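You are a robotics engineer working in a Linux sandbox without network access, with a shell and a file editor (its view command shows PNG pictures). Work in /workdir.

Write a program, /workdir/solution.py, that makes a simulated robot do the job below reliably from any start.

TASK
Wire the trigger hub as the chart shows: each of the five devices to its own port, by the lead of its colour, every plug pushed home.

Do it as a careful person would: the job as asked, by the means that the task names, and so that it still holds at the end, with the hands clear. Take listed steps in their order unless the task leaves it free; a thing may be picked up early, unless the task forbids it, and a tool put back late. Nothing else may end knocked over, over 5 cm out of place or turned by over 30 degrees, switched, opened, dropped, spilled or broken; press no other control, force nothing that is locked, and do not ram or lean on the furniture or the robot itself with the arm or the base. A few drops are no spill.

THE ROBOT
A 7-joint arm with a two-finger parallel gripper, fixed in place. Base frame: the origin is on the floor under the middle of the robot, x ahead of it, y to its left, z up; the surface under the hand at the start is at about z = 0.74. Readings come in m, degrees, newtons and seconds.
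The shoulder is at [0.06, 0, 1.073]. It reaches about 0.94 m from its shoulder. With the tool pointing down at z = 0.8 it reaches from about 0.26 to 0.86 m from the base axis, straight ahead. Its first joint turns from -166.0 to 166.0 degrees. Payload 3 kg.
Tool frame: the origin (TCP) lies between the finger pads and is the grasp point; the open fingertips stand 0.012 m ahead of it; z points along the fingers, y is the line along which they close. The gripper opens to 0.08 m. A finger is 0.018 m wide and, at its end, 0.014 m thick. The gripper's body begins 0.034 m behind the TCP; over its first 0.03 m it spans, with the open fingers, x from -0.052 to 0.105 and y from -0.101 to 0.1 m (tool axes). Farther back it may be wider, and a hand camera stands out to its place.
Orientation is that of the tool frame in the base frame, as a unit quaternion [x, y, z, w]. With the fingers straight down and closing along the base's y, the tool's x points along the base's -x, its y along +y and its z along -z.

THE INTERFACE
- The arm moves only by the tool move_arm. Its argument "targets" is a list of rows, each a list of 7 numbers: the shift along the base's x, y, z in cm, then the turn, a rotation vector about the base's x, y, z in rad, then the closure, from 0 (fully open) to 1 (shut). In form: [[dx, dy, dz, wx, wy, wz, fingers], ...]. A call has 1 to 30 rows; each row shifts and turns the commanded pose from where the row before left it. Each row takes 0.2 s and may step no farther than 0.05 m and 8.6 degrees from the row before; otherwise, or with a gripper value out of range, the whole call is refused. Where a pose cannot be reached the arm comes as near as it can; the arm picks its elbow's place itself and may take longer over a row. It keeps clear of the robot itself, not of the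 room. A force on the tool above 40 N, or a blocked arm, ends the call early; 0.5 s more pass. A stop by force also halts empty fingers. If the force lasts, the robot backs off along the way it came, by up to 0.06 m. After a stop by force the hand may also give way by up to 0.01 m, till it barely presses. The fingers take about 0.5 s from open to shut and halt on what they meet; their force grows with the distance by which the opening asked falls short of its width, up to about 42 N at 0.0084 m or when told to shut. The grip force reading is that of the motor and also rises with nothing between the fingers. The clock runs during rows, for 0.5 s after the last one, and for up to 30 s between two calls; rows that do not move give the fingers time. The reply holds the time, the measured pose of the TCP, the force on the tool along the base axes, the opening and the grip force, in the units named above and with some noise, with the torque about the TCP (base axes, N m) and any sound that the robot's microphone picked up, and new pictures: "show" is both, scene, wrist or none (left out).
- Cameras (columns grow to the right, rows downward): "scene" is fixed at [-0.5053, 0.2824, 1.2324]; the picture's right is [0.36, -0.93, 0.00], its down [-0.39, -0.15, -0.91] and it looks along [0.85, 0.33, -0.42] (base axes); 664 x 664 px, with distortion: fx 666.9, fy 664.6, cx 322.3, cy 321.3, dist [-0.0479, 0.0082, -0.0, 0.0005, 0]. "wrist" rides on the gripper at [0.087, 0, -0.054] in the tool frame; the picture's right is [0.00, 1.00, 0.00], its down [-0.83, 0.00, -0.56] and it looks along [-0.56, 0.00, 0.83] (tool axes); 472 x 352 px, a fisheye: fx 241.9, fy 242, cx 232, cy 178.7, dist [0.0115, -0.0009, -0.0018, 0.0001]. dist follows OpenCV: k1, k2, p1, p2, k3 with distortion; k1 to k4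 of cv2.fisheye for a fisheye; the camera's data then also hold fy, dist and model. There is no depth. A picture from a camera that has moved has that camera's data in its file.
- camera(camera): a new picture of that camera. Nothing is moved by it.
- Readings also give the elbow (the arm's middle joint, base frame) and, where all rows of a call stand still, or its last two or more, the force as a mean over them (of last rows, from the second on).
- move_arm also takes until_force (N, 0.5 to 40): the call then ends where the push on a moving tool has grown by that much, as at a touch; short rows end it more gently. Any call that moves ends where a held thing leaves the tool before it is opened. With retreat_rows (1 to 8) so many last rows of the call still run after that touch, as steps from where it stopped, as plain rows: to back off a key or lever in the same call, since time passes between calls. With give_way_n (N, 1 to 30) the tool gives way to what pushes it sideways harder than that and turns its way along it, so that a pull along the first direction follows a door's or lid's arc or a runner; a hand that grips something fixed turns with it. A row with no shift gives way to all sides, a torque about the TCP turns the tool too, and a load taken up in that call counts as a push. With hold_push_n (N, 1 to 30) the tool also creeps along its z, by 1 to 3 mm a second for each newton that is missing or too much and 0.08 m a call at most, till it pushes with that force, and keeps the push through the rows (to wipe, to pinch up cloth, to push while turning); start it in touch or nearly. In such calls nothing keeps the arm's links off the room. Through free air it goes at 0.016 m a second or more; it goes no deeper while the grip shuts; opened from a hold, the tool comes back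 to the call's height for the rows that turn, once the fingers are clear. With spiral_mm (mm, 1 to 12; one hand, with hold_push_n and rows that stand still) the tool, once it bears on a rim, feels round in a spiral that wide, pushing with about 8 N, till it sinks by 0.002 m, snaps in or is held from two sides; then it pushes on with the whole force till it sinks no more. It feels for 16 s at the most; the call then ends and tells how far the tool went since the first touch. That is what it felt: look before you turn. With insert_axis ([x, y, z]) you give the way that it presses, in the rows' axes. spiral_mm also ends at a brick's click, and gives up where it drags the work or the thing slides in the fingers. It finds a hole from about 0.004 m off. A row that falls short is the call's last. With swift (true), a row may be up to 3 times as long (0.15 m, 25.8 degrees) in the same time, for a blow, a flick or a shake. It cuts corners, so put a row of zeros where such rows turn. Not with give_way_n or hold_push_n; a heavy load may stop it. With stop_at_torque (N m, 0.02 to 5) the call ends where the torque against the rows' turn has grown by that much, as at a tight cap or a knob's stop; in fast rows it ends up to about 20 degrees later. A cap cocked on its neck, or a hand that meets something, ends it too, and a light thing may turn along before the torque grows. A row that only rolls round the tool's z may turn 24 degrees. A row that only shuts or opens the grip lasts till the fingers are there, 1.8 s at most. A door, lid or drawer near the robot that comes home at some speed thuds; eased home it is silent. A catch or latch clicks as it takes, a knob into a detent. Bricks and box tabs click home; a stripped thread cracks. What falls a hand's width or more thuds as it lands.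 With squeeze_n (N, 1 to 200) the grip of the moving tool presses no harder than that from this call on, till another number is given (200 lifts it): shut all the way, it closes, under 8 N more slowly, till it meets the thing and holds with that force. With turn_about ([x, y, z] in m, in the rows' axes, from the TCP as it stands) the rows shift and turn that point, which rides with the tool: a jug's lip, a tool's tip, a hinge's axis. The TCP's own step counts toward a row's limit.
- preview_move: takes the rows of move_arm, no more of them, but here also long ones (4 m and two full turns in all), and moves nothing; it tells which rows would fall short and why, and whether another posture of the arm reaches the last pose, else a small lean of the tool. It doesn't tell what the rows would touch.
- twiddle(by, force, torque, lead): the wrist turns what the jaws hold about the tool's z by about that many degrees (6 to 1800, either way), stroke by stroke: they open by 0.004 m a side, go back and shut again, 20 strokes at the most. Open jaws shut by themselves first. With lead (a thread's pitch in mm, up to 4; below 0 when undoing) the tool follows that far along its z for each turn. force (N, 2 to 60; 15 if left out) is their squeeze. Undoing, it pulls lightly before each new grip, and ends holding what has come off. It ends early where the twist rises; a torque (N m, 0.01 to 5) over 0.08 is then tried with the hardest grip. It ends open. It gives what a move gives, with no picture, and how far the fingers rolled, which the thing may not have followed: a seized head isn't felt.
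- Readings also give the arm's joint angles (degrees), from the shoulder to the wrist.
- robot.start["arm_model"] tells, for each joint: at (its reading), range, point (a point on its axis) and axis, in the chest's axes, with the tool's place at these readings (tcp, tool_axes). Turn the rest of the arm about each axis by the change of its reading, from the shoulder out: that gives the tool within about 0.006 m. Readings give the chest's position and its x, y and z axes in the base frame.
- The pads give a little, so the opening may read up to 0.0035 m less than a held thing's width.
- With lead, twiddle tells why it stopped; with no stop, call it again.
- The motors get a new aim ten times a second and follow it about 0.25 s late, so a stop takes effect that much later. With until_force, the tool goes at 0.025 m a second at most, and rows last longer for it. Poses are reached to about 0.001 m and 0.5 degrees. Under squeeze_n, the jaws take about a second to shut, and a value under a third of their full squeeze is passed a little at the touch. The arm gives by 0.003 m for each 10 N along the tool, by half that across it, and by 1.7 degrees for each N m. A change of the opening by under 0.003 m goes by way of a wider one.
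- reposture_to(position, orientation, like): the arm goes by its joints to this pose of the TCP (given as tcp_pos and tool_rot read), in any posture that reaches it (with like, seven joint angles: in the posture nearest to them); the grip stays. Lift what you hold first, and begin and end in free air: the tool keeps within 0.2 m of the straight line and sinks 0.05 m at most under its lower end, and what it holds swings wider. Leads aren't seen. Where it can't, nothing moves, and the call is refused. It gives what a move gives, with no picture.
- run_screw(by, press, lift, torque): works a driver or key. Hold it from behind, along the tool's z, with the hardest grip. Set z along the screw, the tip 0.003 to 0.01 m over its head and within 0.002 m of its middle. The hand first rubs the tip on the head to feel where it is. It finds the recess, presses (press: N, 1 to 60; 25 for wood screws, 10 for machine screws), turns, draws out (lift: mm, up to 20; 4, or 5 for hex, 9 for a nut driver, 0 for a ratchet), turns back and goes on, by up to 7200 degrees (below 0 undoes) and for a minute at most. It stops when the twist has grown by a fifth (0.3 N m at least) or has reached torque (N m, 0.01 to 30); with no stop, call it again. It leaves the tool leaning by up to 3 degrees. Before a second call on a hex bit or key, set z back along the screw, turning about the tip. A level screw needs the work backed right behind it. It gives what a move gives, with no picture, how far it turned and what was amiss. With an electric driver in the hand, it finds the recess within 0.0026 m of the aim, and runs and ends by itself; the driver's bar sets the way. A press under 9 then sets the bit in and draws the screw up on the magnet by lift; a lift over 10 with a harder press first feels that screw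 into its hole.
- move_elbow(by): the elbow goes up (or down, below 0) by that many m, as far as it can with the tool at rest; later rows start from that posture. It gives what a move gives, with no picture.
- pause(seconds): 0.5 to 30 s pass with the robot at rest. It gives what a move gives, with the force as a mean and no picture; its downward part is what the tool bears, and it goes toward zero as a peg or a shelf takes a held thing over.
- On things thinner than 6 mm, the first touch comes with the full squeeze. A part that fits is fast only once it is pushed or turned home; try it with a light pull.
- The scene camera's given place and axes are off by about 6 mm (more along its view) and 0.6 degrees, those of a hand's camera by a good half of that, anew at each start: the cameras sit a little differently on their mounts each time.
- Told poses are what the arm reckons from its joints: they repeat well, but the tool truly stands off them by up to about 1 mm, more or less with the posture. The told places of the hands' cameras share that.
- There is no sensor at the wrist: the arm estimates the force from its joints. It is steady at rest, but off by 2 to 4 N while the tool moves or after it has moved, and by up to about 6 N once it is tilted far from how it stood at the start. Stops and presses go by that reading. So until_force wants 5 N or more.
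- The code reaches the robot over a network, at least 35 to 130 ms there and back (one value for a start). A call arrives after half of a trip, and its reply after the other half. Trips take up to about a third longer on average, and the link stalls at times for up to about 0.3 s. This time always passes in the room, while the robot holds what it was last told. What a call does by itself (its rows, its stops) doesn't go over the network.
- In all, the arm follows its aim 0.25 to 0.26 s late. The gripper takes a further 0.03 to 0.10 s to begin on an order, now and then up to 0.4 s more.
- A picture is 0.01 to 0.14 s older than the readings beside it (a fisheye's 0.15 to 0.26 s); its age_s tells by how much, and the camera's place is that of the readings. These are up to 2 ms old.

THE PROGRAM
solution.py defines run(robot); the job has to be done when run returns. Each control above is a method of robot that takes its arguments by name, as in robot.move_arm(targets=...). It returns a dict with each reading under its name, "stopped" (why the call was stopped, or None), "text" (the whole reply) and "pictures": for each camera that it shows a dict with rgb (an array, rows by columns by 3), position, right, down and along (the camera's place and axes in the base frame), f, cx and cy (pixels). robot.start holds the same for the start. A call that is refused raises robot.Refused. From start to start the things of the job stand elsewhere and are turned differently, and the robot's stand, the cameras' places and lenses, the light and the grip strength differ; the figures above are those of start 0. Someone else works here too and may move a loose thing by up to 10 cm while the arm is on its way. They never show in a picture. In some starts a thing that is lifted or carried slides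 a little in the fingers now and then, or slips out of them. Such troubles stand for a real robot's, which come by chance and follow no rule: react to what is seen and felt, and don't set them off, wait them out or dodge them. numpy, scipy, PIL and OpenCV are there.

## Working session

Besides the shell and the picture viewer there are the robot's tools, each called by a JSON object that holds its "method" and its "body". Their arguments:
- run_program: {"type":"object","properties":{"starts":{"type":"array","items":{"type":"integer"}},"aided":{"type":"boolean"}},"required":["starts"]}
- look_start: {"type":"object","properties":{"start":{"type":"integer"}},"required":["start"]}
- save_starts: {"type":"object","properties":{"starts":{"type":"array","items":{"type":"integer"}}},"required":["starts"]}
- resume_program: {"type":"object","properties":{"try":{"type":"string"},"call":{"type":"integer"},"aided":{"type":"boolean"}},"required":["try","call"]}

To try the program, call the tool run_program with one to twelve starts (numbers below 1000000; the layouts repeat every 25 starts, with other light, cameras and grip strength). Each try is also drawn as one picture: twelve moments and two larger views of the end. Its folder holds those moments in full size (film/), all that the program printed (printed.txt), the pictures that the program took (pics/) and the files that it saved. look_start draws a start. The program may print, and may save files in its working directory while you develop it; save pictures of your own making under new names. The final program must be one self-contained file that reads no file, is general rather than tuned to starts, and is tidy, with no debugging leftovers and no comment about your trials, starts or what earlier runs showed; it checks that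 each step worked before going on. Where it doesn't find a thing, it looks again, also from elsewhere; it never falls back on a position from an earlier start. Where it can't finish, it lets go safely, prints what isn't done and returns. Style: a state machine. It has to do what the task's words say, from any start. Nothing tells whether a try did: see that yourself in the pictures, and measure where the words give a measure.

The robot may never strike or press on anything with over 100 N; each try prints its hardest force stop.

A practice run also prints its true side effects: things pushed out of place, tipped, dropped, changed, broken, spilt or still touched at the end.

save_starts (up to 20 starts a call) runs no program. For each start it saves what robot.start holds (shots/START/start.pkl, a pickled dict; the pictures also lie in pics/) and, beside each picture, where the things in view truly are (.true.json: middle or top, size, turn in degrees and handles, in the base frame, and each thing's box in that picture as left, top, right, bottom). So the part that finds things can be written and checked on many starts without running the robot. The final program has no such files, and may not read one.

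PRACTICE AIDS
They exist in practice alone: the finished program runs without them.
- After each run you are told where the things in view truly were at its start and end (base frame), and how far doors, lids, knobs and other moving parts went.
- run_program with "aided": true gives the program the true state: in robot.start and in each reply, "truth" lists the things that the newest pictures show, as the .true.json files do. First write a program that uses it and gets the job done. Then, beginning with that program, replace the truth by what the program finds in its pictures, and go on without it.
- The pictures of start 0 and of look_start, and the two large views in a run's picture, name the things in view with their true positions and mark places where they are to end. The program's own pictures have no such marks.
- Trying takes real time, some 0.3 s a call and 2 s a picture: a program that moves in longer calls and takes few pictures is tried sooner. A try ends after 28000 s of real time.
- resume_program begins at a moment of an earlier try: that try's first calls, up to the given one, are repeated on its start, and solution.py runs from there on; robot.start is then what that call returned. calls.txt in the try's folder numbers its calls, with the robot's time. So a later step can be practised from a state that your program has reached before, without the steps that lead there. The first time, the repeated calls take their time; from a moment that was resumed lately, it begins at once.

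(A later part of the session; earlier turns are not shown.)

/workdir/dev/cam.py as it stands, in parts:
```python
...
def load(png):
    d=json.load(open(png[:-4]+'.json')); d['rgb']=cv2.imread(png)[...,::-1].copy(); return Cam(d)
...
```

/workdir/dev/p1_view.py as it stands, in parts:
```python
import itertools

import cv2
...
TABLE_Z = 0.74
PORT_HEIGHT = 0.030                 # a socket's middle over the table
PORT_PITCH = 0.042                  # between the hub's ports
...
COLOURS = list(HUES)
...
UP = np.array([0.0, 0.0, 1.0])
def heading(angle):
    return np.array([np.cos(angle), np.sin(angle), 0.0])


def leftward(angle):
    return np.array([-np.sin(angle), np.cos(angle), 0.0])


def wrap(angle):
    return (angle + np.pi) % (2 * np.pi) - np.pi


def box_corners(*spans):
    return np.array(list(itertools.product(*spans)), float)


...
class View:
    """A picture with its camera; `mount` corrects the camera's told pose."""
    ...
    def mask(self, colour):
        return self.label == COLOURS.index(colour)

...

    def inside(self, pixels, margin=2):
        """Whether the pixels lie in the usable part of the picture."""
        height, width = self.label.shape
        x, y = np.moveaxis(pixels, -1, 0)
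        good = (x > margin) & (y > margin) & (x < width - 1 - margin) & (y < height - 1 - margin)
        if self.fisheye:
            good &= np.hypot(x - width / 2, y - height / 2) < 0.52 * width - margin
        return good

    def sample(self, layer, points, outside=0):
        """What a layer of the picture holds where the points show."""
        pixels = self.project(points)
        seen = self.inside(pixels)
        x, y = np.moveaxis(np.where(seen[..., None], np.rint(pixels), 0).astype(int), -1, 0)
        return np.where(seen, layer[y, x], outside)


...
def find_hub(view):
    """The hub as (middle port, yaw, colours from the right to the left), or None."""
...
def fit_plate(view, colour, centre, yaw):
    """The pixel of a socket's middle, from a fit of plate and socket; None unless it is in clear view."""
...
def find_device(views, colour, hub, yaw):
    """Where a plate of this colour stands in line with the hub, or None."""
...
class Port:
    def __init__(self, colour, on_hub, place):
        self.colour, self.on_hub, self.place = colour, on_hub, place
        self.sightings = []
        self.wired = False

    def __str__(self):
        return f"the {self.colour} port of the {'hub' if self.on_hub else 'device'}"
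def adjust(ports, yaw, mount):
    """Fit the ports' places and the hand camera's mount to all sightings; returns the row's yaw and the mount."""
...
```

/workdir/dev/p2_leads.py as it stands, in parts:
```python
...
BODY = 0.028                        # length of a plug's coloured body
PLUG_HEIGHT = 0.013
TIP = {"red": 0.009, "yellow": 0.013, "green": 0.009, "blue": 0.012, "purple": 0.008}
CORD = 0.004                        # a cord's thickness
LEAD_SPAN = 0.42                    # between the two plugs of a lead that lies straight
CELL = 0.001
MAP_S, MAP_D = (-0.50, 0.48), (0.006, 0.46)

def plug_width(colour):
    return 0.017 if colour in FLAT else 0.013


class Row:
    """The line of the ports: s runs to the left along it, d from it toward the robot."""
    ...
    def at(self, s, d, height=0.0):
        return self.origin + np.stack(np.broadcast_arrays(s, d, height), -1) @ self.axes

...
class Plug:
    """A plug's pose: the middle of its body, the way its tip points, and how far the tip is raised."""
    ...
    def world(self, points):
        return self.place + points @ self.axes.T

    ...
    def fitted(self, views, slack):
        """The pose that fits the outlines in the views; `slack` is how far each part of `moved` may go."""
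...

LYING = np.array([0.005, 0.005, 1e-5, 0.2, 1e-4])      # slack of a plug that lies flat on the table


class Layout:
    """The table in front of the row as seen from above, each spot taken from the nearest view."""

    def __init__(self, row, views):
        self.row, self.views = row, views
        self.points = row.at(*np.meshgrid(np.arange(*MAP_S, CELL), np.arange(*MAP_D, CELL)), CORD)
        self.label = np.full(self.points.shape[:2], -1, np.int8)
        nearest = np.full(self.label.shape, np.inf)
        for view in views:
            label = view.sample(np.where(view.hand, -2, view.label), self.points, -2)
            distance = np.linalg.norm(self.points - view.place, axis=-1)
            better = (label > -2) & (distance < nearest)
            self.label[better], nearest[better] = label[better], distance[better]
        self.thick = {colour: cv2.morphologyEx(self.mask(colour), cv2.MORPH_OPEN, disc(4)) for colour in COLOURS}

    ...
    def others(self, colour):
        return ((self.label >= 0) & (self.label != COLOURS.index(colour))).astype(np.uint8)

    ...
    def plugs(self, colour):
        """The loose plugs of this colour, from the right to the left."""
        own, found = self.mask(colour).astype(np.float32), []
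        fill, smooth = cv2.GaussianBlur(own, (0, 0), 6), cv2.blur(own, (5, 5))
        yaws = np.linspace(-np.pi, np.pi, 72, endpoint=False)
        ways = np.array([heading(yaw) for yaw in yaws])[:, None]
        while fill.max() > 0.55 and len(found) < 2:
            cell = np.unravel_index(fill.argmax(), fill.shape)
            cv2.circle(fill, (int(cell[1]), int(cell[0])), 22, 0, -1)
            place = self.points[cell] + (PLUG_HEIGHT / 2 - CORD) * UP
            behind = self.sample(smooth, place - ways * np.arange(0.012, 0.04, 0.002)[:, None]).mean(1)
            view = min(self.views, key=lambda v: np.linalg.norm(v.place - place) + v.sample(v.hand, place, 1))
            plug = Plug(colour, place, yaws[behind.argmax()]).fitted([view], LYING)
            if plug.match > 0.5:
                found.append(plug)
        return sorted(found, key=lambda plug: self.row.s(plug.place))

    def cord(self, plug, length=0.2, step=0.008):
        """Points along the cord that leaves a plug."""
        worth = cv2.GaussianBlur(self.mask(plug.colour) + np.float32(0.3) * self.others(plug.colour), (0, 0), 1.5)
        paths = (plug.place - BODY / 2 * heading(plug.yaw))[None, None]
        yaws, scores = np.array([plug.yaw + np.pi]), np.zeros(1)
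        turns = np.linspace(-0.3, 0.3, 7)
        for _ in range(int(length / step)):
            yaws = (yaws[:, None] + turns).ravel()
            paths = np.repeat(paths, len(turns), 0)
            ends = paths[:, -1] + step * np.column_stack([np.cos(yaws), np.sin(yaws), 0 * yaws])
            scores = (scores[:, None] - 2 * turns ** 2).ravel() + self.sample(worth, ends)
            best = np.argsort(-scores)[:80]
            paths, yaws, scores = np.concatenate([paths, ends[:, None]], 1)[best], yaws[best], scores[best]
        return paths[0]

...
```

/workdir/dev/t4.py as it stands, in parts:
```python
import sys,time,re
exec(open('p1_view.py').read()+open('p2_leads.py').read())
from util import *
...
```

View /workdir/tmp/m.png

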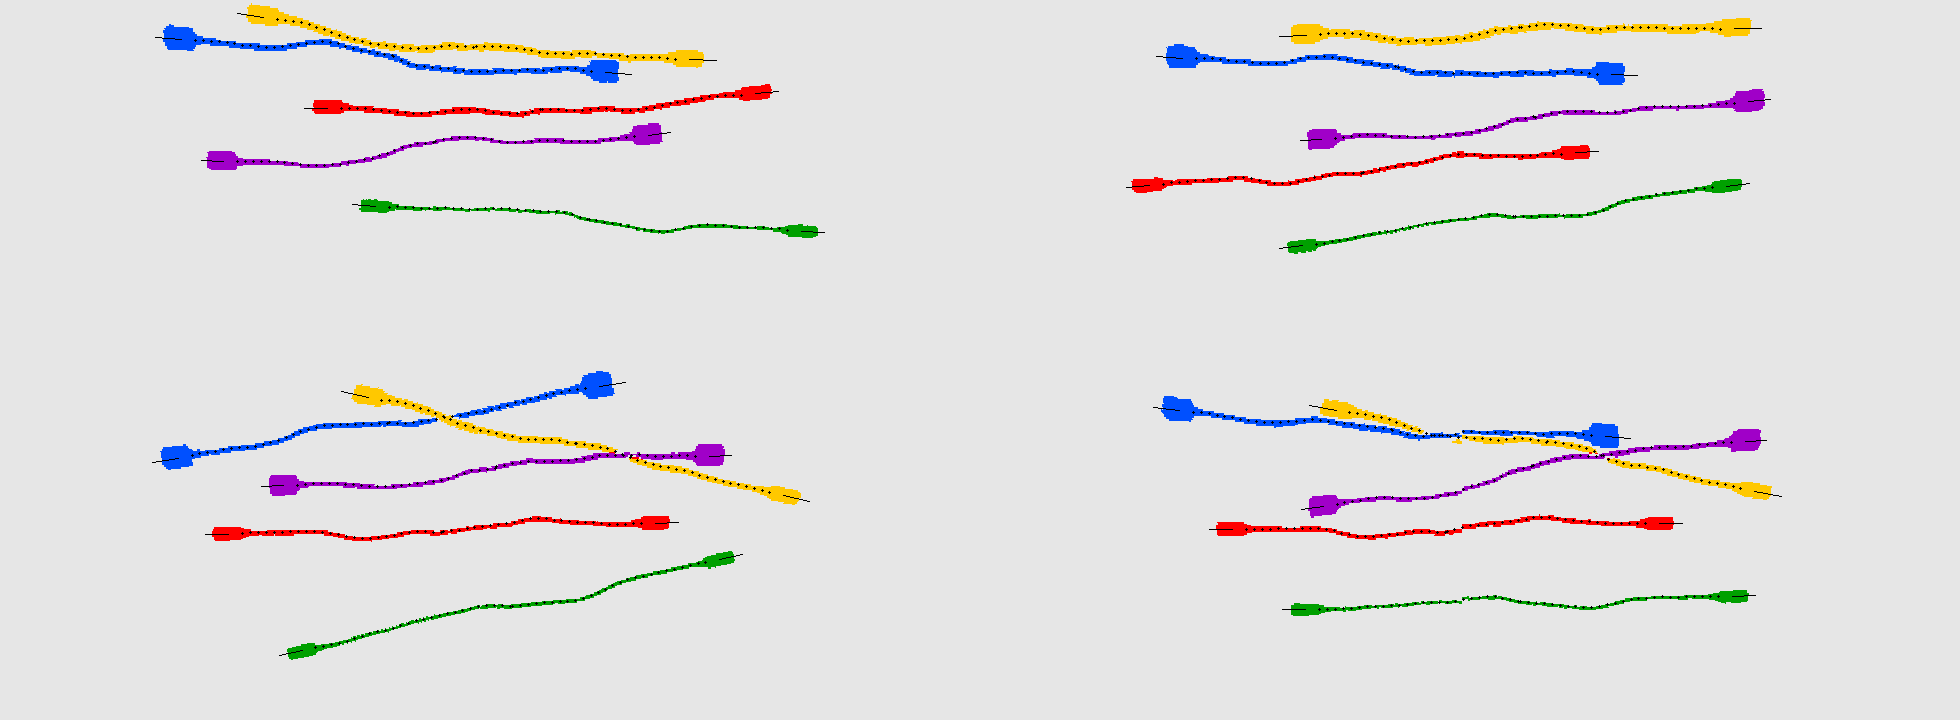

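```bash
cd /workdir/dev; cat > p3_arm.py <<'E'


# --------------------------------------------------------------------- the arm
SHOULDER = np.array([0.06, 0.0, 1.073])
MAX_OPENING = 0.08
HOVER = 0.145                       # with its TCP this high over the table the hand clears every device
HAND = np.vstack([box_corners((-0.022, 0.022), (-0.102, 0.102), (-0.034, -0.10)),      # body
                  box_corners([-0.054], (-0.04, 0.04), (-0.04, -0.09)),                # housing on its front
                  box_corners([0.102], (-0.018, 0.018), (-0.044, -0.07))])             # camera

Pose = collections.namedtuple("Pose", "place yaw lean")


class Setback(Exception):
    """A step did not work out; the state machine recovers and looks again."""


def tool_axes(yaw, lean):
    """Fingers down, the camera behind them as seen along `yaw`, the hand leaning back by `lean`."""
    return Rotation.from_euler("ZY", [yaw, -lean]).as_matrix() @ np.diag([-1.0, 1.0, -1.0])


def wrist_turn(place, yaw):
    """How far the last joint stands from the middle of its range."""
    return wrap(yaw - np.arctan2(place[1] - SHOULDER[1], place[0] - SHOULDER[0]) - np.pi / 4)


def wrist_yaw(place, yaw):
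    """The yaw, unwrapped so that it runs over the range of the last joint."""
    return np.arctan2(place[1] - SHOULDER[1], place[0] - SHOULDER[0]) + np.pi / 4 + wrist_turn(place, yaw)


def touch_height(lean):
    """The TCP's height over the table when the fingertips touch it."""
    return 0.0126 * np.cos(lean) + 0.009 * abs(np.sin(lean))


def at_height(place, height):
    return np.array([place[0], place[1], TABLE_Z + height])


class Arm:
    def __init__(self, robot):
        self.robot = robot
        self.reading = robot.start
        self.opening = MAX_OPENING
        self.mount = np.zeros(6)
        self.snapped = False

    @property
    def place(self):
        return np.array(self.reading["tcp_pos"], float)

    @property
    def axes(self):
        return Rotation.from_quat(self.reading["tool_rot"]).as_matrix()

    @property
    def angles(self):
        """The hand's yaw, lean and sideways roll."""
        yaw, pitch, roll = Rotation.from_matrix(self.axes @ np.diag([-1.0, 1.0, -1.0])).as_euler("ZYX")
        return np.array([wrist_yaw(self.place, yaw), -pitch, roll])

    @property
    def pose(self):
        return Pose(self.place, *self.angles[:2])

    @property
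    def force(self):
        return np.array(self.reading["force"], float)

    @property
    def width(self):
        return self.reading["grip_width"]

    def row(self, shift=(0, 0, 0), turn=(0, 0, 0)):
        return [float(v) for v in (*np.multiply(shift, 100), *turn, 1 - self.opening / MAX_OPENING)]

    def send(self, rows, **options):
        """Run the rows; tells whether they ran to their end."""
        for first in range(0, len(rows), 30):
            self.reading = self.robot.move_arm(targets=rows[first:first + 30], **options)
            self.snapped |= any(line.startswith("heard") and "snap" in line for line in self.reading["text"].split("\n"))
            if self.reading["stopped"]:
                return False
        return True

    def route(self, poses, step, turn_step=0.13):
        """Rows that lead through the poses."""
        place, angles, rows = self.place, self.angles, []
        for goal, yaw, lean in poses:
            goal_angles = np.array([wrist_yaw(goal, yaw), lean, 0.0])
            count = int(max(np.linalg.norm(goal - place) / step, np.linalg.norm(goal_angles - angles) / turn_step)) + 1
            turns = Rotation.from_euler("ZYX", np.linspace(angles, goal_angles, count + 1) * [1, -1, 1])
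            rows += [self.row((goal - place) / count, turn) for turn in (turns[1:] * turns[:-1].inv()).as_rotvec()]
            place, angles = goal, goal_angles
        return rows

    def can_reach(self, pose):
        above = pose._replace(place=at_height(pose.place, HOVER))
        text = self.robot.preview_move(targets=self.route([above, pose], 0.15, 0.4))["text"]
        return "fall short" not in text

    def follow(self, poses, step=0.045):
        if not self.send(self.route(poses, step)):
            raise Setback("the arm was stopped: " + self.reading["stopped"])

    def travel(self, pose):
        """Go to a pose by way of the height at which nothing is in the way."""
        ends = [self.pose, pose]
        self.follow([end._replace(place=at_height(end.place, HOVER)) for end in ends
                     if end.place[2] < TABLE_Z + HOVER - 0.005] + [pose])

    def settle(self, pose, within=0.0004):
        """Go to a nearby pose, and take out what is left of the error."""
        for _ in range(4):
            distance = np.linalg.norm(pose.place - self.place)
            angle = Rotation.from_matrix(tool_axes(pose.yaw, pose.lean) @ self.axes.T).magnitude()
            if distance < within and angle < 0.007:
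                return
            self.follow([pose], 0.02)
        if distance > 0.002 or angle > 0.03:
            raise Setback("the arm did not reach its pose")

    def shift(self, vector, step, **options):
        count = int(np.linalg.norm(vector) / step) + 1
        return self.send([self.row(np.asarray(vector) / count)] * count, **options)

    def grip(self, opening):
        self.opening = opening
        self.send([self.row()] * 2)

    def look(self):
        """A hand-camera picture, taken with the arm at rest."""
        self.send([self.row()], show="wrist")
        return View(self.reading["pictures"]["wrist"], self.mount, self.reading)
E
cat > p4_plan.py <<'E'


# -------------------------------------------------------------------- planning
LEAN = np.radians(25)               # leaning back so, the hand keeps off the devices while it works at their feet
ROOM = 0.125                        # this far from the row the hand may turn freely
PLAY = 0.008                        # by this much the fingers open wider than what they take
LANES = (0.365, 0.325, 0.285, 0.245, 0.165)      # where the leads wait, out of the way of the wired ones

Move = collections.namedtuple("Move", "cost kind plug offset pose goal")


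def hand_is_clear(row, pose):
    """Whether the hand keeps off the row of devices and off the plugs in their ports."""
    corners = pose.place + HAND @ tool_axes(pose.yaw, pose.lean).T
    return (row.d(corners) > np.where(corners[:, 2] > TABLE_Z + 0.043, 0.008, 0.048)).all()


def crowding(layout, colour, place, yaw, half_width):
    """How many square mm of other leads, and of other plugs, lie in a strip that the fingers need."""
    along, across = np.meshgrid(np.arange(-0.0105, 0.011, CELL), np.arange(-half_width, half_width, CELL))
    points = place + along[..., None] * heading(yaw) + across[..., None] * leftward(yaw)
    plugs = sum(thick for other, thick in layout.thick.items() if other != colour)
    return layout.sample(layout.others(colour), points).sum(), layout.sample(plugs, points).sum()


def finger_span(width):
    """Half the width of the strip that the open fingers cover round a thing."""
    return (width + PLAY) / 2 + 0.015


def carry_moves(layout, plug, goal, goal_yaw):
    """The ways to take a plug, or its cord, and lay the plug down at the goal."""
    cord = layout.cord(plug)
    holds = [(abs(offset) * 20, offset, plug.place - offset * heading(plug.yaw), plug.yaw, plug_width(plug.colour))
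             for offset in (0.0, -0.007, 0.007)]
    for index in range(3, len(cord) - 2):
        offset, way = BODY / 2 + index * CORD_STEP, cord[index - 2] - cord[index + 2]
        holds.append((0.8 + 10 * offset, offset, cord[index], np.arctan2(way[1], way[0]), CORD + 0.004))
    moves = []
    for cost, offset, place, yaw, width in holds:
        leads, plugs = crowding(layout, plug.colour, place, yaw, finger_span(width))
        on_cord = offset > BODY / 2
        between, _ = crowding(layout, plug.colour, place, yaw, width / 2)
        if plugs > 5 or (on_cord and leads > 5):
            continue
        height = touch_height(0) + (0.0003 if on_cord else 0.003 if leads > 5 else 0.001)
        for flip in (0, np.pi):
            pose = Pose(at_height(place, height), yaw + flip, 0.0)
            end = Pose(at_height(goal - offset * heading(goal_yaw), height + 0.001), goal_yaw + flip, 0.0)
            turns = [wrist_turn(p.place, p.yaw) for p in (pose, end)]
            if max(np.abs(turns)) < 2.55 and abs(turns[1] - turns[0]) < np.pi and hand_is_clear(layout.row, pose):
                total = cost + min(leads, 100) / 300 + between / 50 + max(np.abs(turns)) / 50
                moves.append(Move(total, "cord" if on_cord else "plug", plug, offset, pose, end))
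    return moves


def sweep_moves(layout, plug):
    """The ways to set the shut fingers down between the row and a lead, and push the lead out from the row."""
    row, cord = layout.row, layout.cord(plug)
    body = plug.world(box_corners(np.linspace(-BODY / 2, BODY / 2 + TIP[plug.colour], 6),
                                  np.array([-0.5, 0.5]) * plug_width(plug.colour), [0]))
    own = np.vstack([body, cord + CORD / 2 * heading(row.yaw)])
    spots = [(1.0, 0.0, plug.place)]
    spots += [(1.5 + 10 * index * CORD_STEP, BODY / 2 + index * CORD_STEP, cord[index]) for index in range(2, len(cord))]
    moves = []
    for cost, offset, spot in spots:
        s = row.s(spot)
        if row.d(spot) > ROOM - 0.005:
            continue
        nearest = row.d(own[np.abs(row.s(own) - s) < 0.018]).min()
        for d in np.arange(nearest - 0.006, 0.0215, -0.002):
            if crowding(layout, plug.colour, row.at(s, d - 0.005), row.yaw, 0.016)[0] < 3:
                pose, end = (Pose(row.at(s, v, touch_height(LEAN) + 0.0008), row.yaw, LEAN) for v in (d, ROOM + 0.01))
                moves.append(Move(cost + 20 * (nearest - d - 0.006), "sweep", plug, offset, pose, end))
                break
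    return moves


def wiring_grip(layout, plug, back, lean):
    """The pose in which to take a plug for its port, `back` behind its front; None if the hand has no room."""
    place = at_height(plug.place + (BODY / 2 - back) * heading(plug.yaw), touch_height(lean) + 0.0005)
    pose = Pose(place, plug.yaw, lean)
    leads, _ = crowding(layout, plug.colour, place, plug.yaw, finger_span(plug_width(plug.colour)))
    roomy = leads < 8 and hand_is_clear(layout.row, pose) and abs(wrist_turn(place, plug.yaw)) < 2.55
    return pose if roomy else None


def clear_spot(layout, plug, anchor, anchored):
    """A place and yaw where a plug can be taken for its port, while its other end stays at the anchor."""
    row = layout.row
    room = cv2.distanceTransform(1 - layout.others(plug.colour), cv2.DIST_L2, 5) * CELL
    spots = row.at(*np.meshgrid(np.arange(-0.38, 0.37, 0.01), np.arange(0.14, 0.37, 0.01))).reshape(-1, 3)
    ways = spots - at_height(anchor, 0)
    slack = LEAD_SPAN - (0.02 if anchored else 0.0) - np.linalg.norm(ways, axis=1)
    if anchored:
        ways += 0.07 * heading(row.yaw)
    yaws = np.arctan2(ways[:, 1], ways[:, 0])
    distance = np.linalg.norm(spots - plug.place, axis=1)
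    turn = np.abs([wrist_turn(spot, yaw) for spot, yaw in zip(spots, yaws)])
    cost = (distance + (distance < 0.025) + 2 * np.abs(slack) + anchored * (slack < 0)
            + 20 * np.maximum(0.042 - layout.sample(room, spots), 0) + np.maximum(turn - 2.0, 0))
    return spots[cost.argmin()], yaws[cost.argmin()]
E
cat > p5_job.py <<'E'


# ----------------------------------------------------------- the state machine
GRIP_BACK = 0.021                   # how far behind its front a plug is held for wiring
MAX_EFFORT = 24                     # moves spent on one lead before it is given up
MAX_STEPS = 900


class Job:
    """Each state is a method that returns the next state, or None at the end."""

    def __init__(self, robot):
        self.arm = Arm(robot)
        self.row = None
        self.ports = []
        self.layout = None
        self.plugs = {}                             # colour -> its loose plugs at the last look
        self.lanes = {}                             # colour -> the distance of its lane from the row
        self.effort = collections.Counter()
        self.tried = []                             # moves made so far
        self.move = None                            # the move under way
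        self.port = None                            # the port being wired
        self.held = None                            # the held plug: its middle in the tool's axes, and its pitch
        self.home = None                            # where the held thing was picked up
        self.surveyed = False
        self.setbacks = 0

    def run(self):
        state = self.find_row
        for _ in range(MAX_STEPS):
            try:
                state = state()
            except (Setback, self.arm.robot.Refused) as trouble:
                print(f"{state.__name__}: {trouble}")
                self.setbacks += 1
                state = self.recover if self.setbacks < 60 else None
            if state is None:
                break
        self.finish()

    # ---- helpers
    def facing(self, s, d, height, lean, turn=0):
        """A pose that faces the row; the angles are in degrees."""
        return Pose(self.row.at(s, d, height), self.row.yaw + np.radians(turn), np.radians(lean))

    def view_from(self, pose):
        self.arm.travel(pose)
        return self.arm.look()

    def ports_of(self, colour):
        return sorted((port for port in self.ports if port.colour == colour), key=lambda port: self.row.s(port.place))

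    def open_ports(self, colour):
        return [port for port in self.ports_of(colour) if not port.wired]

    def sight_ports(self, view):
        for port in self.ports:
            pixel = fit_plate(view, port.colour, port.place, self.row.yaw)
            if pixel is not None:
                port.sightings.append((view, pixel))

    def calibrate(self):
        yaw, self.arm.mount = adjust(self.ports, self.row.yaw, self.arm.mount)
        self.row = Row(self.ports[2].place, yaw)

    def search_views(self):
        """The pictures at hand, then new ones all round the front of the robot."""
        yield View(self.arm.robot.start["pictures"]["scene"])
        yield self.arm.look()
        for azimuth in np.radians([90, 45, 0, -45, 135]):
            yield self.view_from(Pose(at_height(0.45 * heading(azimuth), 0.26), azimuth, 0.0))

    def best(self, moves):
        """The cheapest move; one like an earlier one on the same spot counts as dearer."""
        def cost(move):
            return move.cost + sum(1.5 for old in self.tried if old.kind == move.kind
                                   and np.linalg.norm(old.pose.place - move.pose.place) < 0.012)
        return min(moves, key=cost, default=None)

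    def close_up(self, plug, pose):
        """Look at a plug from a pose near it; returns the plug as it lies now, and the picture."""
        view = self.view_from(pose)
        found = plug.fitted([view], LYING)
        if found.match < 0.6 or np.linalg.norm(found.place - plug.place) > 0.012:
            raise Setback(f"the {plug.colour} plug is not where it was")
        self.layout = Layout(self.row, self.layout.views + [view])
        return found, view

    def lower_to(self, pose, firm=10):
        """Come down to a pose at the table, the last of the way gently; tells by how much something stops it."""
        self.arm.settle(pose._replace(place=pose.place + 0.013 * UP), 0.0006)
        self.arm.shift(pose.place - self.arm.place, 0.002, until_force=firm)
        return self.arm.place[2] - pose.place[2]

    def shut_on(self, width, pose):
        self.arm.grip(0.0)
        self.home = pose
        if not width - 0.0035 < self.arm.width < width + 0.001:
            raise Setback(f"the fingers shut to {self.arm.width * 1000:.0f} mm on a thing of {width * 1000:.0f} mm")

    def carry(self, pose, height):
        """Carry the held thing at this height to above a pose, turning it only where the hand has room."""
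        start = self.arm.pose._replace(place=at_height(self.arm.place, height))
        end = pose._replace(place=at_height(pose.place, height))
        outward = [p._replace(place=p.place - max(ROOM - self.row.d(p.place), 0) * heading(self.row.yaw))
                   for p in (start, end)]
        self.arm.follow([start, *outward, end], 0.025)

    def set_down(self, pose):
        self.carry(pose, 0.055)
        self.arm.follow([pose._replace(place=pose.place + 0.014 * UP)], 0.02)
        self.arm.shift(pose.place - self.arm.place, 0.003, until_force=8)
        self.let_go()

    def let_go(self):
        self.arm.grip(min(self.arm.width + PLAY, MAX_OPENING))
        self.home = self.held = None

    # ---- finding the ports
    def find_row(self):
        for view in self.search_views():
            hub = find_hub(view)
            if hub is not None:
                self.row = Row(*hub[:2])
                view = self.view_from(self.facing(0, 0.19, 0.24, -10))
                hub = find_hub(view)
            if hub is not None:
                self.row = Row(*hub[:2])
                self.ports = [Port(colour, True, self.row.at((index - 2) * PORT_PITCH, 0, PORT_HEIGHT))
                              for index, colour in enumerate(hub[2])]
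                self.sight_ports(view)
                return self.find_devices
        print("The hub was not found.")
        return None

    def find_devices(self):
        for pose in [(0, 0.11, 0.14, -22), (0.035, 0.11, 0.08, 8, -40), (-0.035, 0.11, 0.08, 8, 40)]:
            self.arm.follow([self.facing(*pose)])
            self.sight_ports(self.arm.look())
        self.calibrate()
        views, places = [], {}
        for s in (0.23, -0.24, -0.36, -0.15, 0.15, 0.36):
            views.append(self.view_from(self.facing(s, 0.13, 0.14, 12)))
            places = {colour: find_device(views, colour, self.ports[2].place, self.row.yaw) for colour in COLOURS}
            if len(views) > 1 and all(place is not None for place in places.values()):
                break
        devices = [Port(colour, False, place) for colour, place in places.items() if place is not None]
        self.ports += devices
        for view in views:
            self.sight_ports(view)
        return self.measure_ports

    def measure_ports(self):
        """Look at each port from where the hand will stand when it wires that port."""
        ports = sorted(self.ports, key=lambda port: self.row.s(port.place))
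        self.arm.travel(self.facing(self.row.s(ports[0].place), 0.08, 0.08, 25))
        for port in ports:
            for aside, d in ((0, 0.055), (0.01, 0.075), (-0.01, 0.1)):
                self.arm.follow([self.facing(self.row.s(port.place) + aside, d, 0.055, 25)])
                seen = len(port.sightings)
                self.sight_ports(self.arm.look())
                if len(port.sightings) > seen:
                    break
        self.calibrate()
        self.surveyed = True
        return self.look

    # ---- deciding
    def look(self):
        """Map the leads from above, with more views where a plug is missing."""
        self.arm.opening = 0.0
        side = 0.18 if self.row.s(self.arm.place) > 0 else -0.18
        views = []
        for s, d, height in [(side, 0.205, 0.25), (-side, 0.205, 0.25), (0, 0.13, 0.2), (0.33, 0.24, 0.2),
                             (-0.33, 0.24, 0.2)]:
            views.append(self.view_from(self.facing(s, d, height, -17)))
            if len(views) > 1:
                self.layout = Layout(self.row, views)
                self.plugs = {colour: self.layout.plugs(colour) for colour in COLOURS}
                if all(len(self.plugs[colour]) >= len(self.open_ports(colour)) for colour in self.pending()):
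                    break
        odd = [colour for colour in COLOURS if len(self.ports_of(colour)) == 2 and self.effort[colour] < MAX_EFFORT
               and len(self.plugs[colour]) != len(self.open_ports(colour))]
        if odd:
            self.effort.update(odd)
            self.inspect([port for colour in odd for port in self.ports_of(colour)])
        return self.choose

    def pending(self):
        return [colour for colour in COLOURS
                if len(self.ports_of(colour)) == 2 and self.open_ports(colour) and self.effort[colour] < MAX_EFFORT]

    def depth(self, colour):
        return np.mean([self.row.d(plug.place) for plug in self.plugs[colour]])

    def choose(self):
        """Finish a lead that is begun; else lay out the waiting leads; else begin the one nearest the row."""
        for port in self.ports:
            if port.gap and self.effort[port.colour] < MAX_EFFORT:
                self.port = port
                self.effort[port.colour] += 1
                return self.press_home
        pending = [colour for colour in self.pending() if self.plugs[colour]]
        if not pending:
            return self.verify
        begun = [colour for colour in pending if len(self.open_ports(colour)) == 1]
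        self.move = None if begun else self.parking_move(pending)
        if self.move is None:
            colour = min(begun or pending, key=self.depth)
            self.port = self.open_ports(colour)[0]
            self.move = self.wiring_move(self.plugs[colour][0])
        else:
            colour = self.move.plug.colour
        self.effort[colour] += 1
        if self.move is None:
            return self.look
        self.tried.append(self.move)
        return {"sweep": self.sweep, "wire": self.pick}.get(self.move.kind, self.relay)

    def parking_move(self, pending):
        """The next move that brings the leads into their lanes, the outer and upper leads first."""
        whole = [colour for colour in pending if len(self.plugs[colour]) == 2]
        while True:
            waiting = [colour for colour in whole if colour not in self.lanes]
            for colour in [colour for colour in self.lanes if colour in whole and self.effort[colour] < 8]:
                newest = colour == list(self.lanes)[-1] and not any(port.wired for port in self.ports)
                move = self.best(self.lane_moves(colour, 0.015 if newest else max(self.lanes[colour] - 0.2, 0.04)))
                if move is not None:
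                    return move
            if not waiting:
                return None
            over = {colour: set().union(*map(self.layout.lying_over, self.plugs[colour])) for colour in waiting}
            colour = max(waiting, key=self.depth)
            for _ in waiting:
                colour = max([other for other in waiting if other in over[colour]], key=self.depth, default=colour)
            self.lanes[colour] = LANES[len(self.lanes)]

    def lane_moves(self, colour, tolerance):
        """Moves for the plugs of a lead that lie nearer to the row than its lane."""
        row, lane, plugs = self.row, self.lanes[colour], self.plugs[colour]
        left = np.clip(row.s(self.ports_of(colour)[0].place) + np.sqrt((LEAD_SPAN - 0.02) ** 2 - lane ** 2), 0.08, 0.31)
        moves = []
        for plug, other, side, s in zip(plugs, plugs[::-1], (-1, 1), (left - LEAD_SPAN, left)):
            if row.d(plug.place) > lane - tolerance and (tolerance > 0.02 or row.d(plug.place) < lane + 0.025):
                continue
            if abs(row.d(other.place) - lane) < 0.025:
                s = np.clip(row.s(other.place) + side * (LEAD_SPAN + 0.015), -0.4, 0.36)
            trailing = side * (s - row.s(plug.place)) < 0
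            options = carry_moves(self.layout, plug, row.at(s, lane), row.yaw + side * np.pi / 2)
            moves += [move._replace(cost=move.cost + 0.4 * trailing) for move in options + sweep_moves(self.layout, plug)]
        return moves

    def wiring_move(self, plug):
        """Take the plug for its port if the hand has room there; else first bring it to where it has."""
        pose = wiring_grip(self.layout, plug, GRIP_BACK, LEAN)
        moves = []
        if pose is not None and self.arm.can_reach(pose):
            moves.append(Move(-2.0, "wire", plug, 0.0, pose, None))
        wired = [port.place for port in self.ports_of(plug.colour) if port.wired]
        anchors = wired + [other.place for other in self.plugs[plug.colour] if other is not plug] + [self.port.place]
        moves += carry_moves(self.layout, plug, *clear_spot(self.layout, plug, anchors[0], bool(wired)))
        return self.best(moves + sweep_moves(self.layout, plug))

    # ---- laying out
    def sweep(self):
        """Push a lead out from the row with the shut fingers."""
        arm, move = self.arm, self.move
        s = self.row.s(move.pose.place)
        plug, _ = self.close_up(move.plug, self.facing(s - np.sign(s - self.row.s(move.plug.place)) * move.offset / 2,
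                                                       max(self.row.d(move.pose.place), 0.075), 0.085, 5))
        move = min(sweep_moves(self.layout, plug), key=lambda m: abs(m.offset - move.offset), default=None)
        if move is None:
            raise Setback("there is no room for the fingers behind the lead")
        down = tool_axes(self.row.yaw, LEAN)[:, 2]
        arm.follow([move.pose._replace(place=move.pose.place - 0.06 * down)])
        arm.settle(move.pose._replace(place=move.pose.place - 0.016 * down), 0.0006)
        arm.shift(move.pose.place - arm.place, 0.002, until_force=8)
        if arm.place[2] > move.pose.place[2] + 0.003:
            raise Setback("the fingers came down on something")
        arm.shift(at_height(move.goal.place, arm.place[2] - TABLE_Z) - arm.place, 0.012)
        arm.shift(0.006 * heading(self.row.yaw), 0.006)
        return self.look

    def relay(self):
        """Take a lead by its plug or its cord, and lay it down elsewhere."""
        move = self.move
        width = CORD if move.kind == "cord" else plug_width(move.plug.colour)
        self.arm.opening = width + PLAY + 0.004 * (move.kind == "cord")
        plug, _ = self.close_up(move.plug, move.pose._replace(place=at_height(move.pose.place, 0.07)))
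        flip = np.pi * (abs(wrap(move.pose.yaw - move.plug.yaw)) > np.pi / 2)
        goal_yaw = move.goal.yaw - flip
        options = carry_moves(self.layout, plug, move.goal.place + move.offset * heading(goal_yaw), goal_yaw)
        move = min([m for m in options if m.kind == move.kind and abs(wrap(m.pose.yaw - move.pose.yaw)) < 0.6],
                   key=lambda m: m.cost + 30 * abs(m.offset - move.offset), default=None)
        if move is None:
            raise Setback("there is no room for the fingers beside the lead")
        if self.lower_to(move.pose) > 0.003:
            raise Setback("the fingers came down on something")
        self.shut_on(width, move.pose)
        self.set_down(move.goal)
        return self.look

    # ---- wiring
    def pick(self):
        """Take a plug, straight and level, in the grip in which it goes into its port."""
        arm, plug = self.arm, self.move.plug
        arm.opening = plug_width(plug.colour) + PLAY
        plug, above = self.close_up(plug, Pose(at_height(plug.place, 0.07), plug.yaw, 0.0))
        pose = wiring_grip(self.layout, plug, GRIP_BACK, LEAN)
        if pose is None:
            raise Setback("there is no room for the fingers beside the plug")
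        arm.follow([pose._replace(place=at_height(pose.place, 0.045))])
        plug = plug.fitted([above, arm.look()], RESTING)
        if plug.match < 0.6 or plug.place[2] > TABLE_Z + PLUG_HEIGHT / 2 + 0.003:
            raise Setback("the plug does not lie flat on the table")
        pose = wiring_grip(self.layout, plug, GRIP_BACK, LEAN) or pose
        if self.lower_to(pose) > 0.0015:
            raise Setback("the fingers came down on something")
        self.shut_on(plug_width(plug.colour), pose)
        middle = arm.axes.T @ (at_height(plug.place, PLUG_HEIGHT / 2) - arm.place)
        self.held = middle * [1, 0, 1], -arm.pose.lean
        self.lying = self.held_plug().fitted([arm.look()], HELD)
        return self.bring

    def held_plug(self):
        middle, pitch = self.held
        return Plug(self.port.colour, self.arm.place + self.arm.axes @ middle, self.arm.pose.yaw, self.arm.pose.lean + pitch)

    def tip_pose(self, gap):
        """The pose that holds the plug level in line with its port, the tip `gap` short of the port's face."""
        middle, pitch = self.held
        goal = self.port.place - (gap + TIP[self.port.colour] + BODY / 2) * heading(self.row.yaw)
        return Pose(goal - tool_axes(self.row.yaw, -pitch) @ middle, self.row.yaw, -pitch)

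    def bring(self):
        """Carry the plug to its port."""
        arm = self.arm
        self.carry(self.tip_pose(0.095), 0.062)
        self.seen = self.held_plug().fitted([arm.look()], HELD)
        before = self.tip_pose(0.005)
        arm.follow([before._replace(place=at_height(self.tip_pose(0.02).place, 0.058)), before], 0.02)
        arm.settle(before, 0.0003)
        return self.insert

    def gap(self):
        """How far the held plug's body is from the port's face."""
        return self.row.d(self.held_plug().tip) - self.row.d(self.port.place) + TIP[self.port.colour]

    def insert(self):
        arm, way = self.arm, heading(self.row.yaw)
        arm.snapped = False
        arm.shift((self.gap() + 0.005) * way, 0.0012, until_force=18)
        if not arm.snapped and self.gap() > 0.002:
            arm.send([arm.row()] * 5, hold_push_n=18, spiral_mm=4, insert_axis=way.tolist())
        if not arm.snapped and self.gap() > 0.002:
            raise Setback(f"the plug did not go into {self.port}")
        self.port.wired = True
        return self.release

    def release(self):
        arm = self.arm
        arm.shift(-0.002 * heading(self.row.yaw), 0.002)
        self.let_go()
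        arm.follow([arm.pose._replace(place=arm.place - 0.045 * arm.axes[:, 2])], 0.02)
        self.inspect([self.port])
        return self.look

    def press_home(self):
        raise Setback("todo")

    # ---- checking
    def inspect(self, ports):
        """See from above whether each of these ports holds its plug, and how far that stands out."""
        view = None
        self.arm.opening = 0.05
        for port in sorted(ports, key=lambda port: self.row.s(port.place)):
            s = self.row.s(port.place)
            if view is None or abs(self.row.s(view.place) - s) > 0.05:
                view = self.view_from(self.facing(s, 0.07, HOVER, -12))
            port.wired, port.gap = seating(view, port, self.row.yaw)

    def verify(self):
        self.inspect(self.ports)
        loose = any(port.gap and self.effort[port.colour] < MAX_EFFORT for port in self.ports)
        self.effort.update(self.pending())
        return self.look if self.pending() or loose else None

    def recover(self):
        """Lay down or let go of what the hand holds, and get clear."""
        arm, home = self.arm, self.home
        self.home = None
        if home is not None and arm.width > 0.001 and arm.place[2] > home.place[2] + 0.005:
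            if self.row.d(arm.place) < 0.06:
                arm.shift(-0.025 * heading(self.row.yaw), 0.005)
            self.set_down(home._replace(place=home.place + 0.001 * UP))
        elif arm.opening == 0.0:
            self.let_go()
        arm.shift(-0.04 * arm.axes[:, 2], 0.02)
        return self.look if self.surveyed else self.find_row

    def finish(self):
        arm = self.arm
        try:
            if self.home is not None:
                self.recover()
            if self.row is not None:
                arm.travel(self.facing(0, 0.2, 0.25, 0))
        except (Setback, arm.robot.Refused) as trouble:
            print(f"finish: {trouble}")
        undone = [colour for colour in COLOURS
                  if sum(port.wired and not port.gap for port in self.ports if port.colour == colour) < 2]
        print("Not wired at both ends: " + ", ".join(undone) if undone else "All five devices are wired to the hub.")


def run(robot):
    Job(robot).run()
E
python3 - <<'E'
s=open('p1_view.py').read()
s=s.replace("import itertools\n","import collections\nimport itertools\n")
s=s.replace("        self.wired = False\n","        self.wired = False\n        self.gap = 0.0                  # how far its plug stands out, if it is not home\n")
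open('p1_view.py','w').write(s)
s=open('p2_leads.py').read()
s=s.replace("CELL = 0.001\n","CORD_STEP = 0.008\nCELL = 0.001\n")
s=s.replace("def cord(self, plug, length=0.2, step=0.008):","def cord(self, plug, length=0.2):").replace("int(length / step)","int(length / CORD_STEP)").replace("+ step * np.column","+ CORD_STEP * np.column")
s=s.replace("""LYING = np.array([0.005, 0.005, 1e-5, 0.2, 1e-4])      # slack of a plug that lies flat on the table
""","""LYING = np.array([0.005, 0.005, 1e-5, 0.2, 1e-4])      # the slack of a plug that lies flat on the table,
RESTING = np.array([0.005, 0.005, 0.002, 0.2, 0.03])   # of one that may rest on something,
HELD = np.array([0.001, 0.001, 0.002, 0.01, 0.03])     # of one in the fingers
SEATED = np.array([0.005, 0.001, 1e-4, 0.01, 0.01])    # and of one in its port


def seating(view, port, yaw):
    \"\"\"Whether the port holds a plug, and how far that stands out if it is not home.\"\"\"
    home = Plug(port.colour, port.place - BODY / 2 * heading(yaw), yaw)
    plug = home.fitted([view], SEATED)
    body = plug.world(box_corners(np.linspace(-BODY / 2 - 0.006, 0, 8), [-0.001, 0.001], [0]))
    if plug.match < 0.4 or view.sample(view.mask(port.colour), body).mean() < 0.8:
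        return False, 0.0
    gap = (home.place - plug.place) @ heading(yaw)
    return True, gap if gap > 0.0025 else 0.0
""")
s=s.replace("""            distance = np.linalg.norm(self.points - view.place, axis=-1)
            better = (label > -2) & (distance < nearest)
            self.label[better], nearest[better] = label[better], distance[better]""","""            grain = view.grain(self.points)
            better = (label > -2) & (grain < finest)
            self.label[better], finest[better] = label[better], grain[better]""").replace("nearest = np.full","finest = np.full")
s=s.replace("each spot taken from the nearest view","each spot taken from the view that shows it best")
s=s.replace("key=lambda v: np.linalg.norm(v.place - place) + v.sample(v.hand, place, 1)","key=lambda v: v.grain(place) + v.sample(v.hand, place, 1)")
open('p2_leads.py','w').write(s)
s=open('p1_view.py').read()
s=s.replace("    def inside(self, pixels, margin=2):","""    def grain(self, points):
        \"\"\"How much of the table a pixel covers at these points.\"\"\"
        return np.sum((points - self.place) ** 2, -1) / (self.place[2] - TABLE_Z) / self.focal[0]

    def inside(self, pixels, margin=2):""")
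open('p1_view.py','w').write(s)
E
cat > dbg.py <<'E'


# ======================= development hooks =======================
import functools
_J=None
def _t(): return _J.arm.reading['time_s']
def _calls(): return _N[0]
_N=[0]
def log(*a):
    with open('log.txt','a') as f: print('[%d|%.0f]'%(_N[0],_t()),*a,file=f)
def sd(p): return '(%.3f,%.3f)'%(_J.row.s(p),_J.row.d(p))
def _truth(plug):
    T=[t for t in _J.arm.reading.get('truth',[]) if t['name']==plug.colour+' plug']
    if not T: return ''
    t=min(T,key=lambda t:np.linalg.norm(np.array(t['centre'])-plug.place))
    y=np.radians(t['yaw']+90)
    if abs(wrap(y-plug.yaw))>np.pi/2: y+=np.pi
    p=np.array(t['centre'])+(0.0195-TIP[plug.colour]/2-0.014)*heading(y)
    p[2]=np.mean(t['foot_top_z'])
    return 'err %s yaw %.0f pitch %.1f tilt %s ft %s'%(np.round(plug.axes.T@(plug.place-p)*1000,1),np.degrees(wrap(plug.yaw-y)),np.degrees(plug.pitch),t['tilt'],t['foot_top_z'])
_fit=Plug.fitted
def _fitted(self,views,slack):
    r=_fit(self,views,slack)
    if views[-1].place[2]<0.97:
        nm=[k for k in ('LYING','RESTING','HELD','SEATED') if globals()[k] is slack]
        log('   fit',nm,self.colour,'m=%.2f'%r.match,'d',np.round(self.axes.T@(r.place-self.place)*1000,1),'%.1f %.1f'%(np.degrees(r.yaw-self.yaw),np.degrees(r.pitch-self.pitch)),_truth(r), '| prior',_truth(self) if nm==['HELD'] else '')
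    return r
Plug.fitted=_fitted
_send=Arm.send
_STD=('time_s','tcp_pos','tool_rot','force','wrist_torque','grip_width','gripper_force','joint angles','elbow','chest position','chest axes',"joints allow a turn about the tool's z of",'stops so far')
def _sendlog(self,rows,**o):
    r=_send(self,rows,**o); _N[0]+=(len(rows)+29)//30
    ex=[x[:220] for x in self.reading['text'].split('\n') if x.split(':')[0] not in _STD and x.strip() and 'picture' not in x and 'truth' not in x]
    if _J.row is not None and (ex or 'until_force' in o or 'hold_push_n' in o or not r):
        log('   send',{k:v for k,v in o.items() if k!='insert_axis'},sd(self.place),'h=%.4f'%(self.place[2]-TABLE_Z),'F',np.round(_J.row.axes@self.force,1),'w',self.width,ex)
    return r
Arm.send=_sendlog
PAL=np.array([[0,0,255],[0,200,255],[0,160,0],[255,80,0],[200,0,160],[230,230,230]],np.uint8)
def _map(J):
    im=PAL[J.layout.label].copy(); row=J.row
    px=lambda p:(int((row.s(p)-MAP_S[0])/CELL),int((row.d(p)-MAP_D[0])/CELL))
    for c in COLOURS:
        for p in J.plugs[c]: cv2.line(im,px(p.place),px(p.tip),(0,0,0),2)
    m=J.move
    if m is not None:
        cv2.circle(im,px(m.pose.place),14,(0,0,0),2)
        if m.goal is not None: cv2.arrowedLine(im,px(m.pose.place),px(m.goal.place),(90,90,90),2,tipLength=0.08)
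    im=cv2.resize(np.ascontiguousarray(im[:,::-1]),None,fx=0.5,fy=0.5,interpolation=cv2.INTER_AREA)
    cv2.putText(im,'%d %s'%(_N[0],m.kind if m else ''),(3,222),0,0.5,(0,0,0),1)
    cv2.imwrite('map_%04d.png'%_N[0],im)
def _wrap(name):
    f=getattr(Job,name)
    @functools.wraps(f)
    def g(self,*a):
        try: r=f(self,*a)
        except Exception as e:
            log(name,'RAISED',repr(e)); raise
        if name=='choose':
            m=self.move; _map(self)
            log('choose ->',r.__name__, m and (m.kind,m.plug.colour,'%.3f'%m.offset,sd(m.pose.place),'%.0f'%np.degrees(wrap(m.pose.yaw-self.row.yaw)),m.goal and sd(m.goal.place),'%.2f'%m.cost),'q',self.arm.reading['joint angles'])
        elif name=='measure_ports':
            log('mount',np.round(self.arm.mount[:3]*1000,1),np.round(np.degrees(self.arm.mount[3:]),2),self.row.origin,np.degrees(self.row.yaw),[(p.colour[0],sd(p.place),round(p.place[2],4),len(p.sightings)) for p in self.ports])
        elif name=='insert': log('insert',str(self.port),'snap',self.arm.snapped,'gap %.1f'%(self.gap()*1000))
        elif name=='inspect': log('inspect',[(str(p),p.wired,round(p.gap,4)) for p in a[0]])
        return r
    setattr(Job,name,g)
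for _n in 'find_row find_devices measure_ports look choose sweep relay pick bring insert release press_home verify recover inspect'.split():
    if hasattr(Job,_n): _wrap(_n)
def run(robot):
    global _J
    _J=Job(robot); _J.run()
    print('time',_t(),'effort',dict(_J.effort),'setbacks',_J.setbacks)
E
cat > build.sh <<'E'
#!/bin/bash
cd /workdir/dev
cat p1_view.py p2_leads.py p3_arm.py p4_plan.py p5_job.py "$@" > ../solution.py
python3 -m pyflakes ../solution.py 2>/dev/null; python3 -c "import ast;ast.parse(open('../solution.py').read())"; wc -l ../solution.py
E
chmod +x build.sh; ./build.sh dbg.py; python3 - <<'E'
import sys,pickle
sys.path.insert(0,'/workdir')
import solution
d=pickle.load(open('/workdir/shots/0/start.pkl','rb')); print(d.keys())
E
```

```text
1184 ../solution.py
dict_keys(['stopped', 'text', 'time_s', 'tcp_pos', 'tool_rot', 'force', 'wrist_torque', 'grip_width', 'gripper_force', 'joint angles', 'elbow', 'chest position', 'chest axes', 'pictures', 'arm_model'])
```

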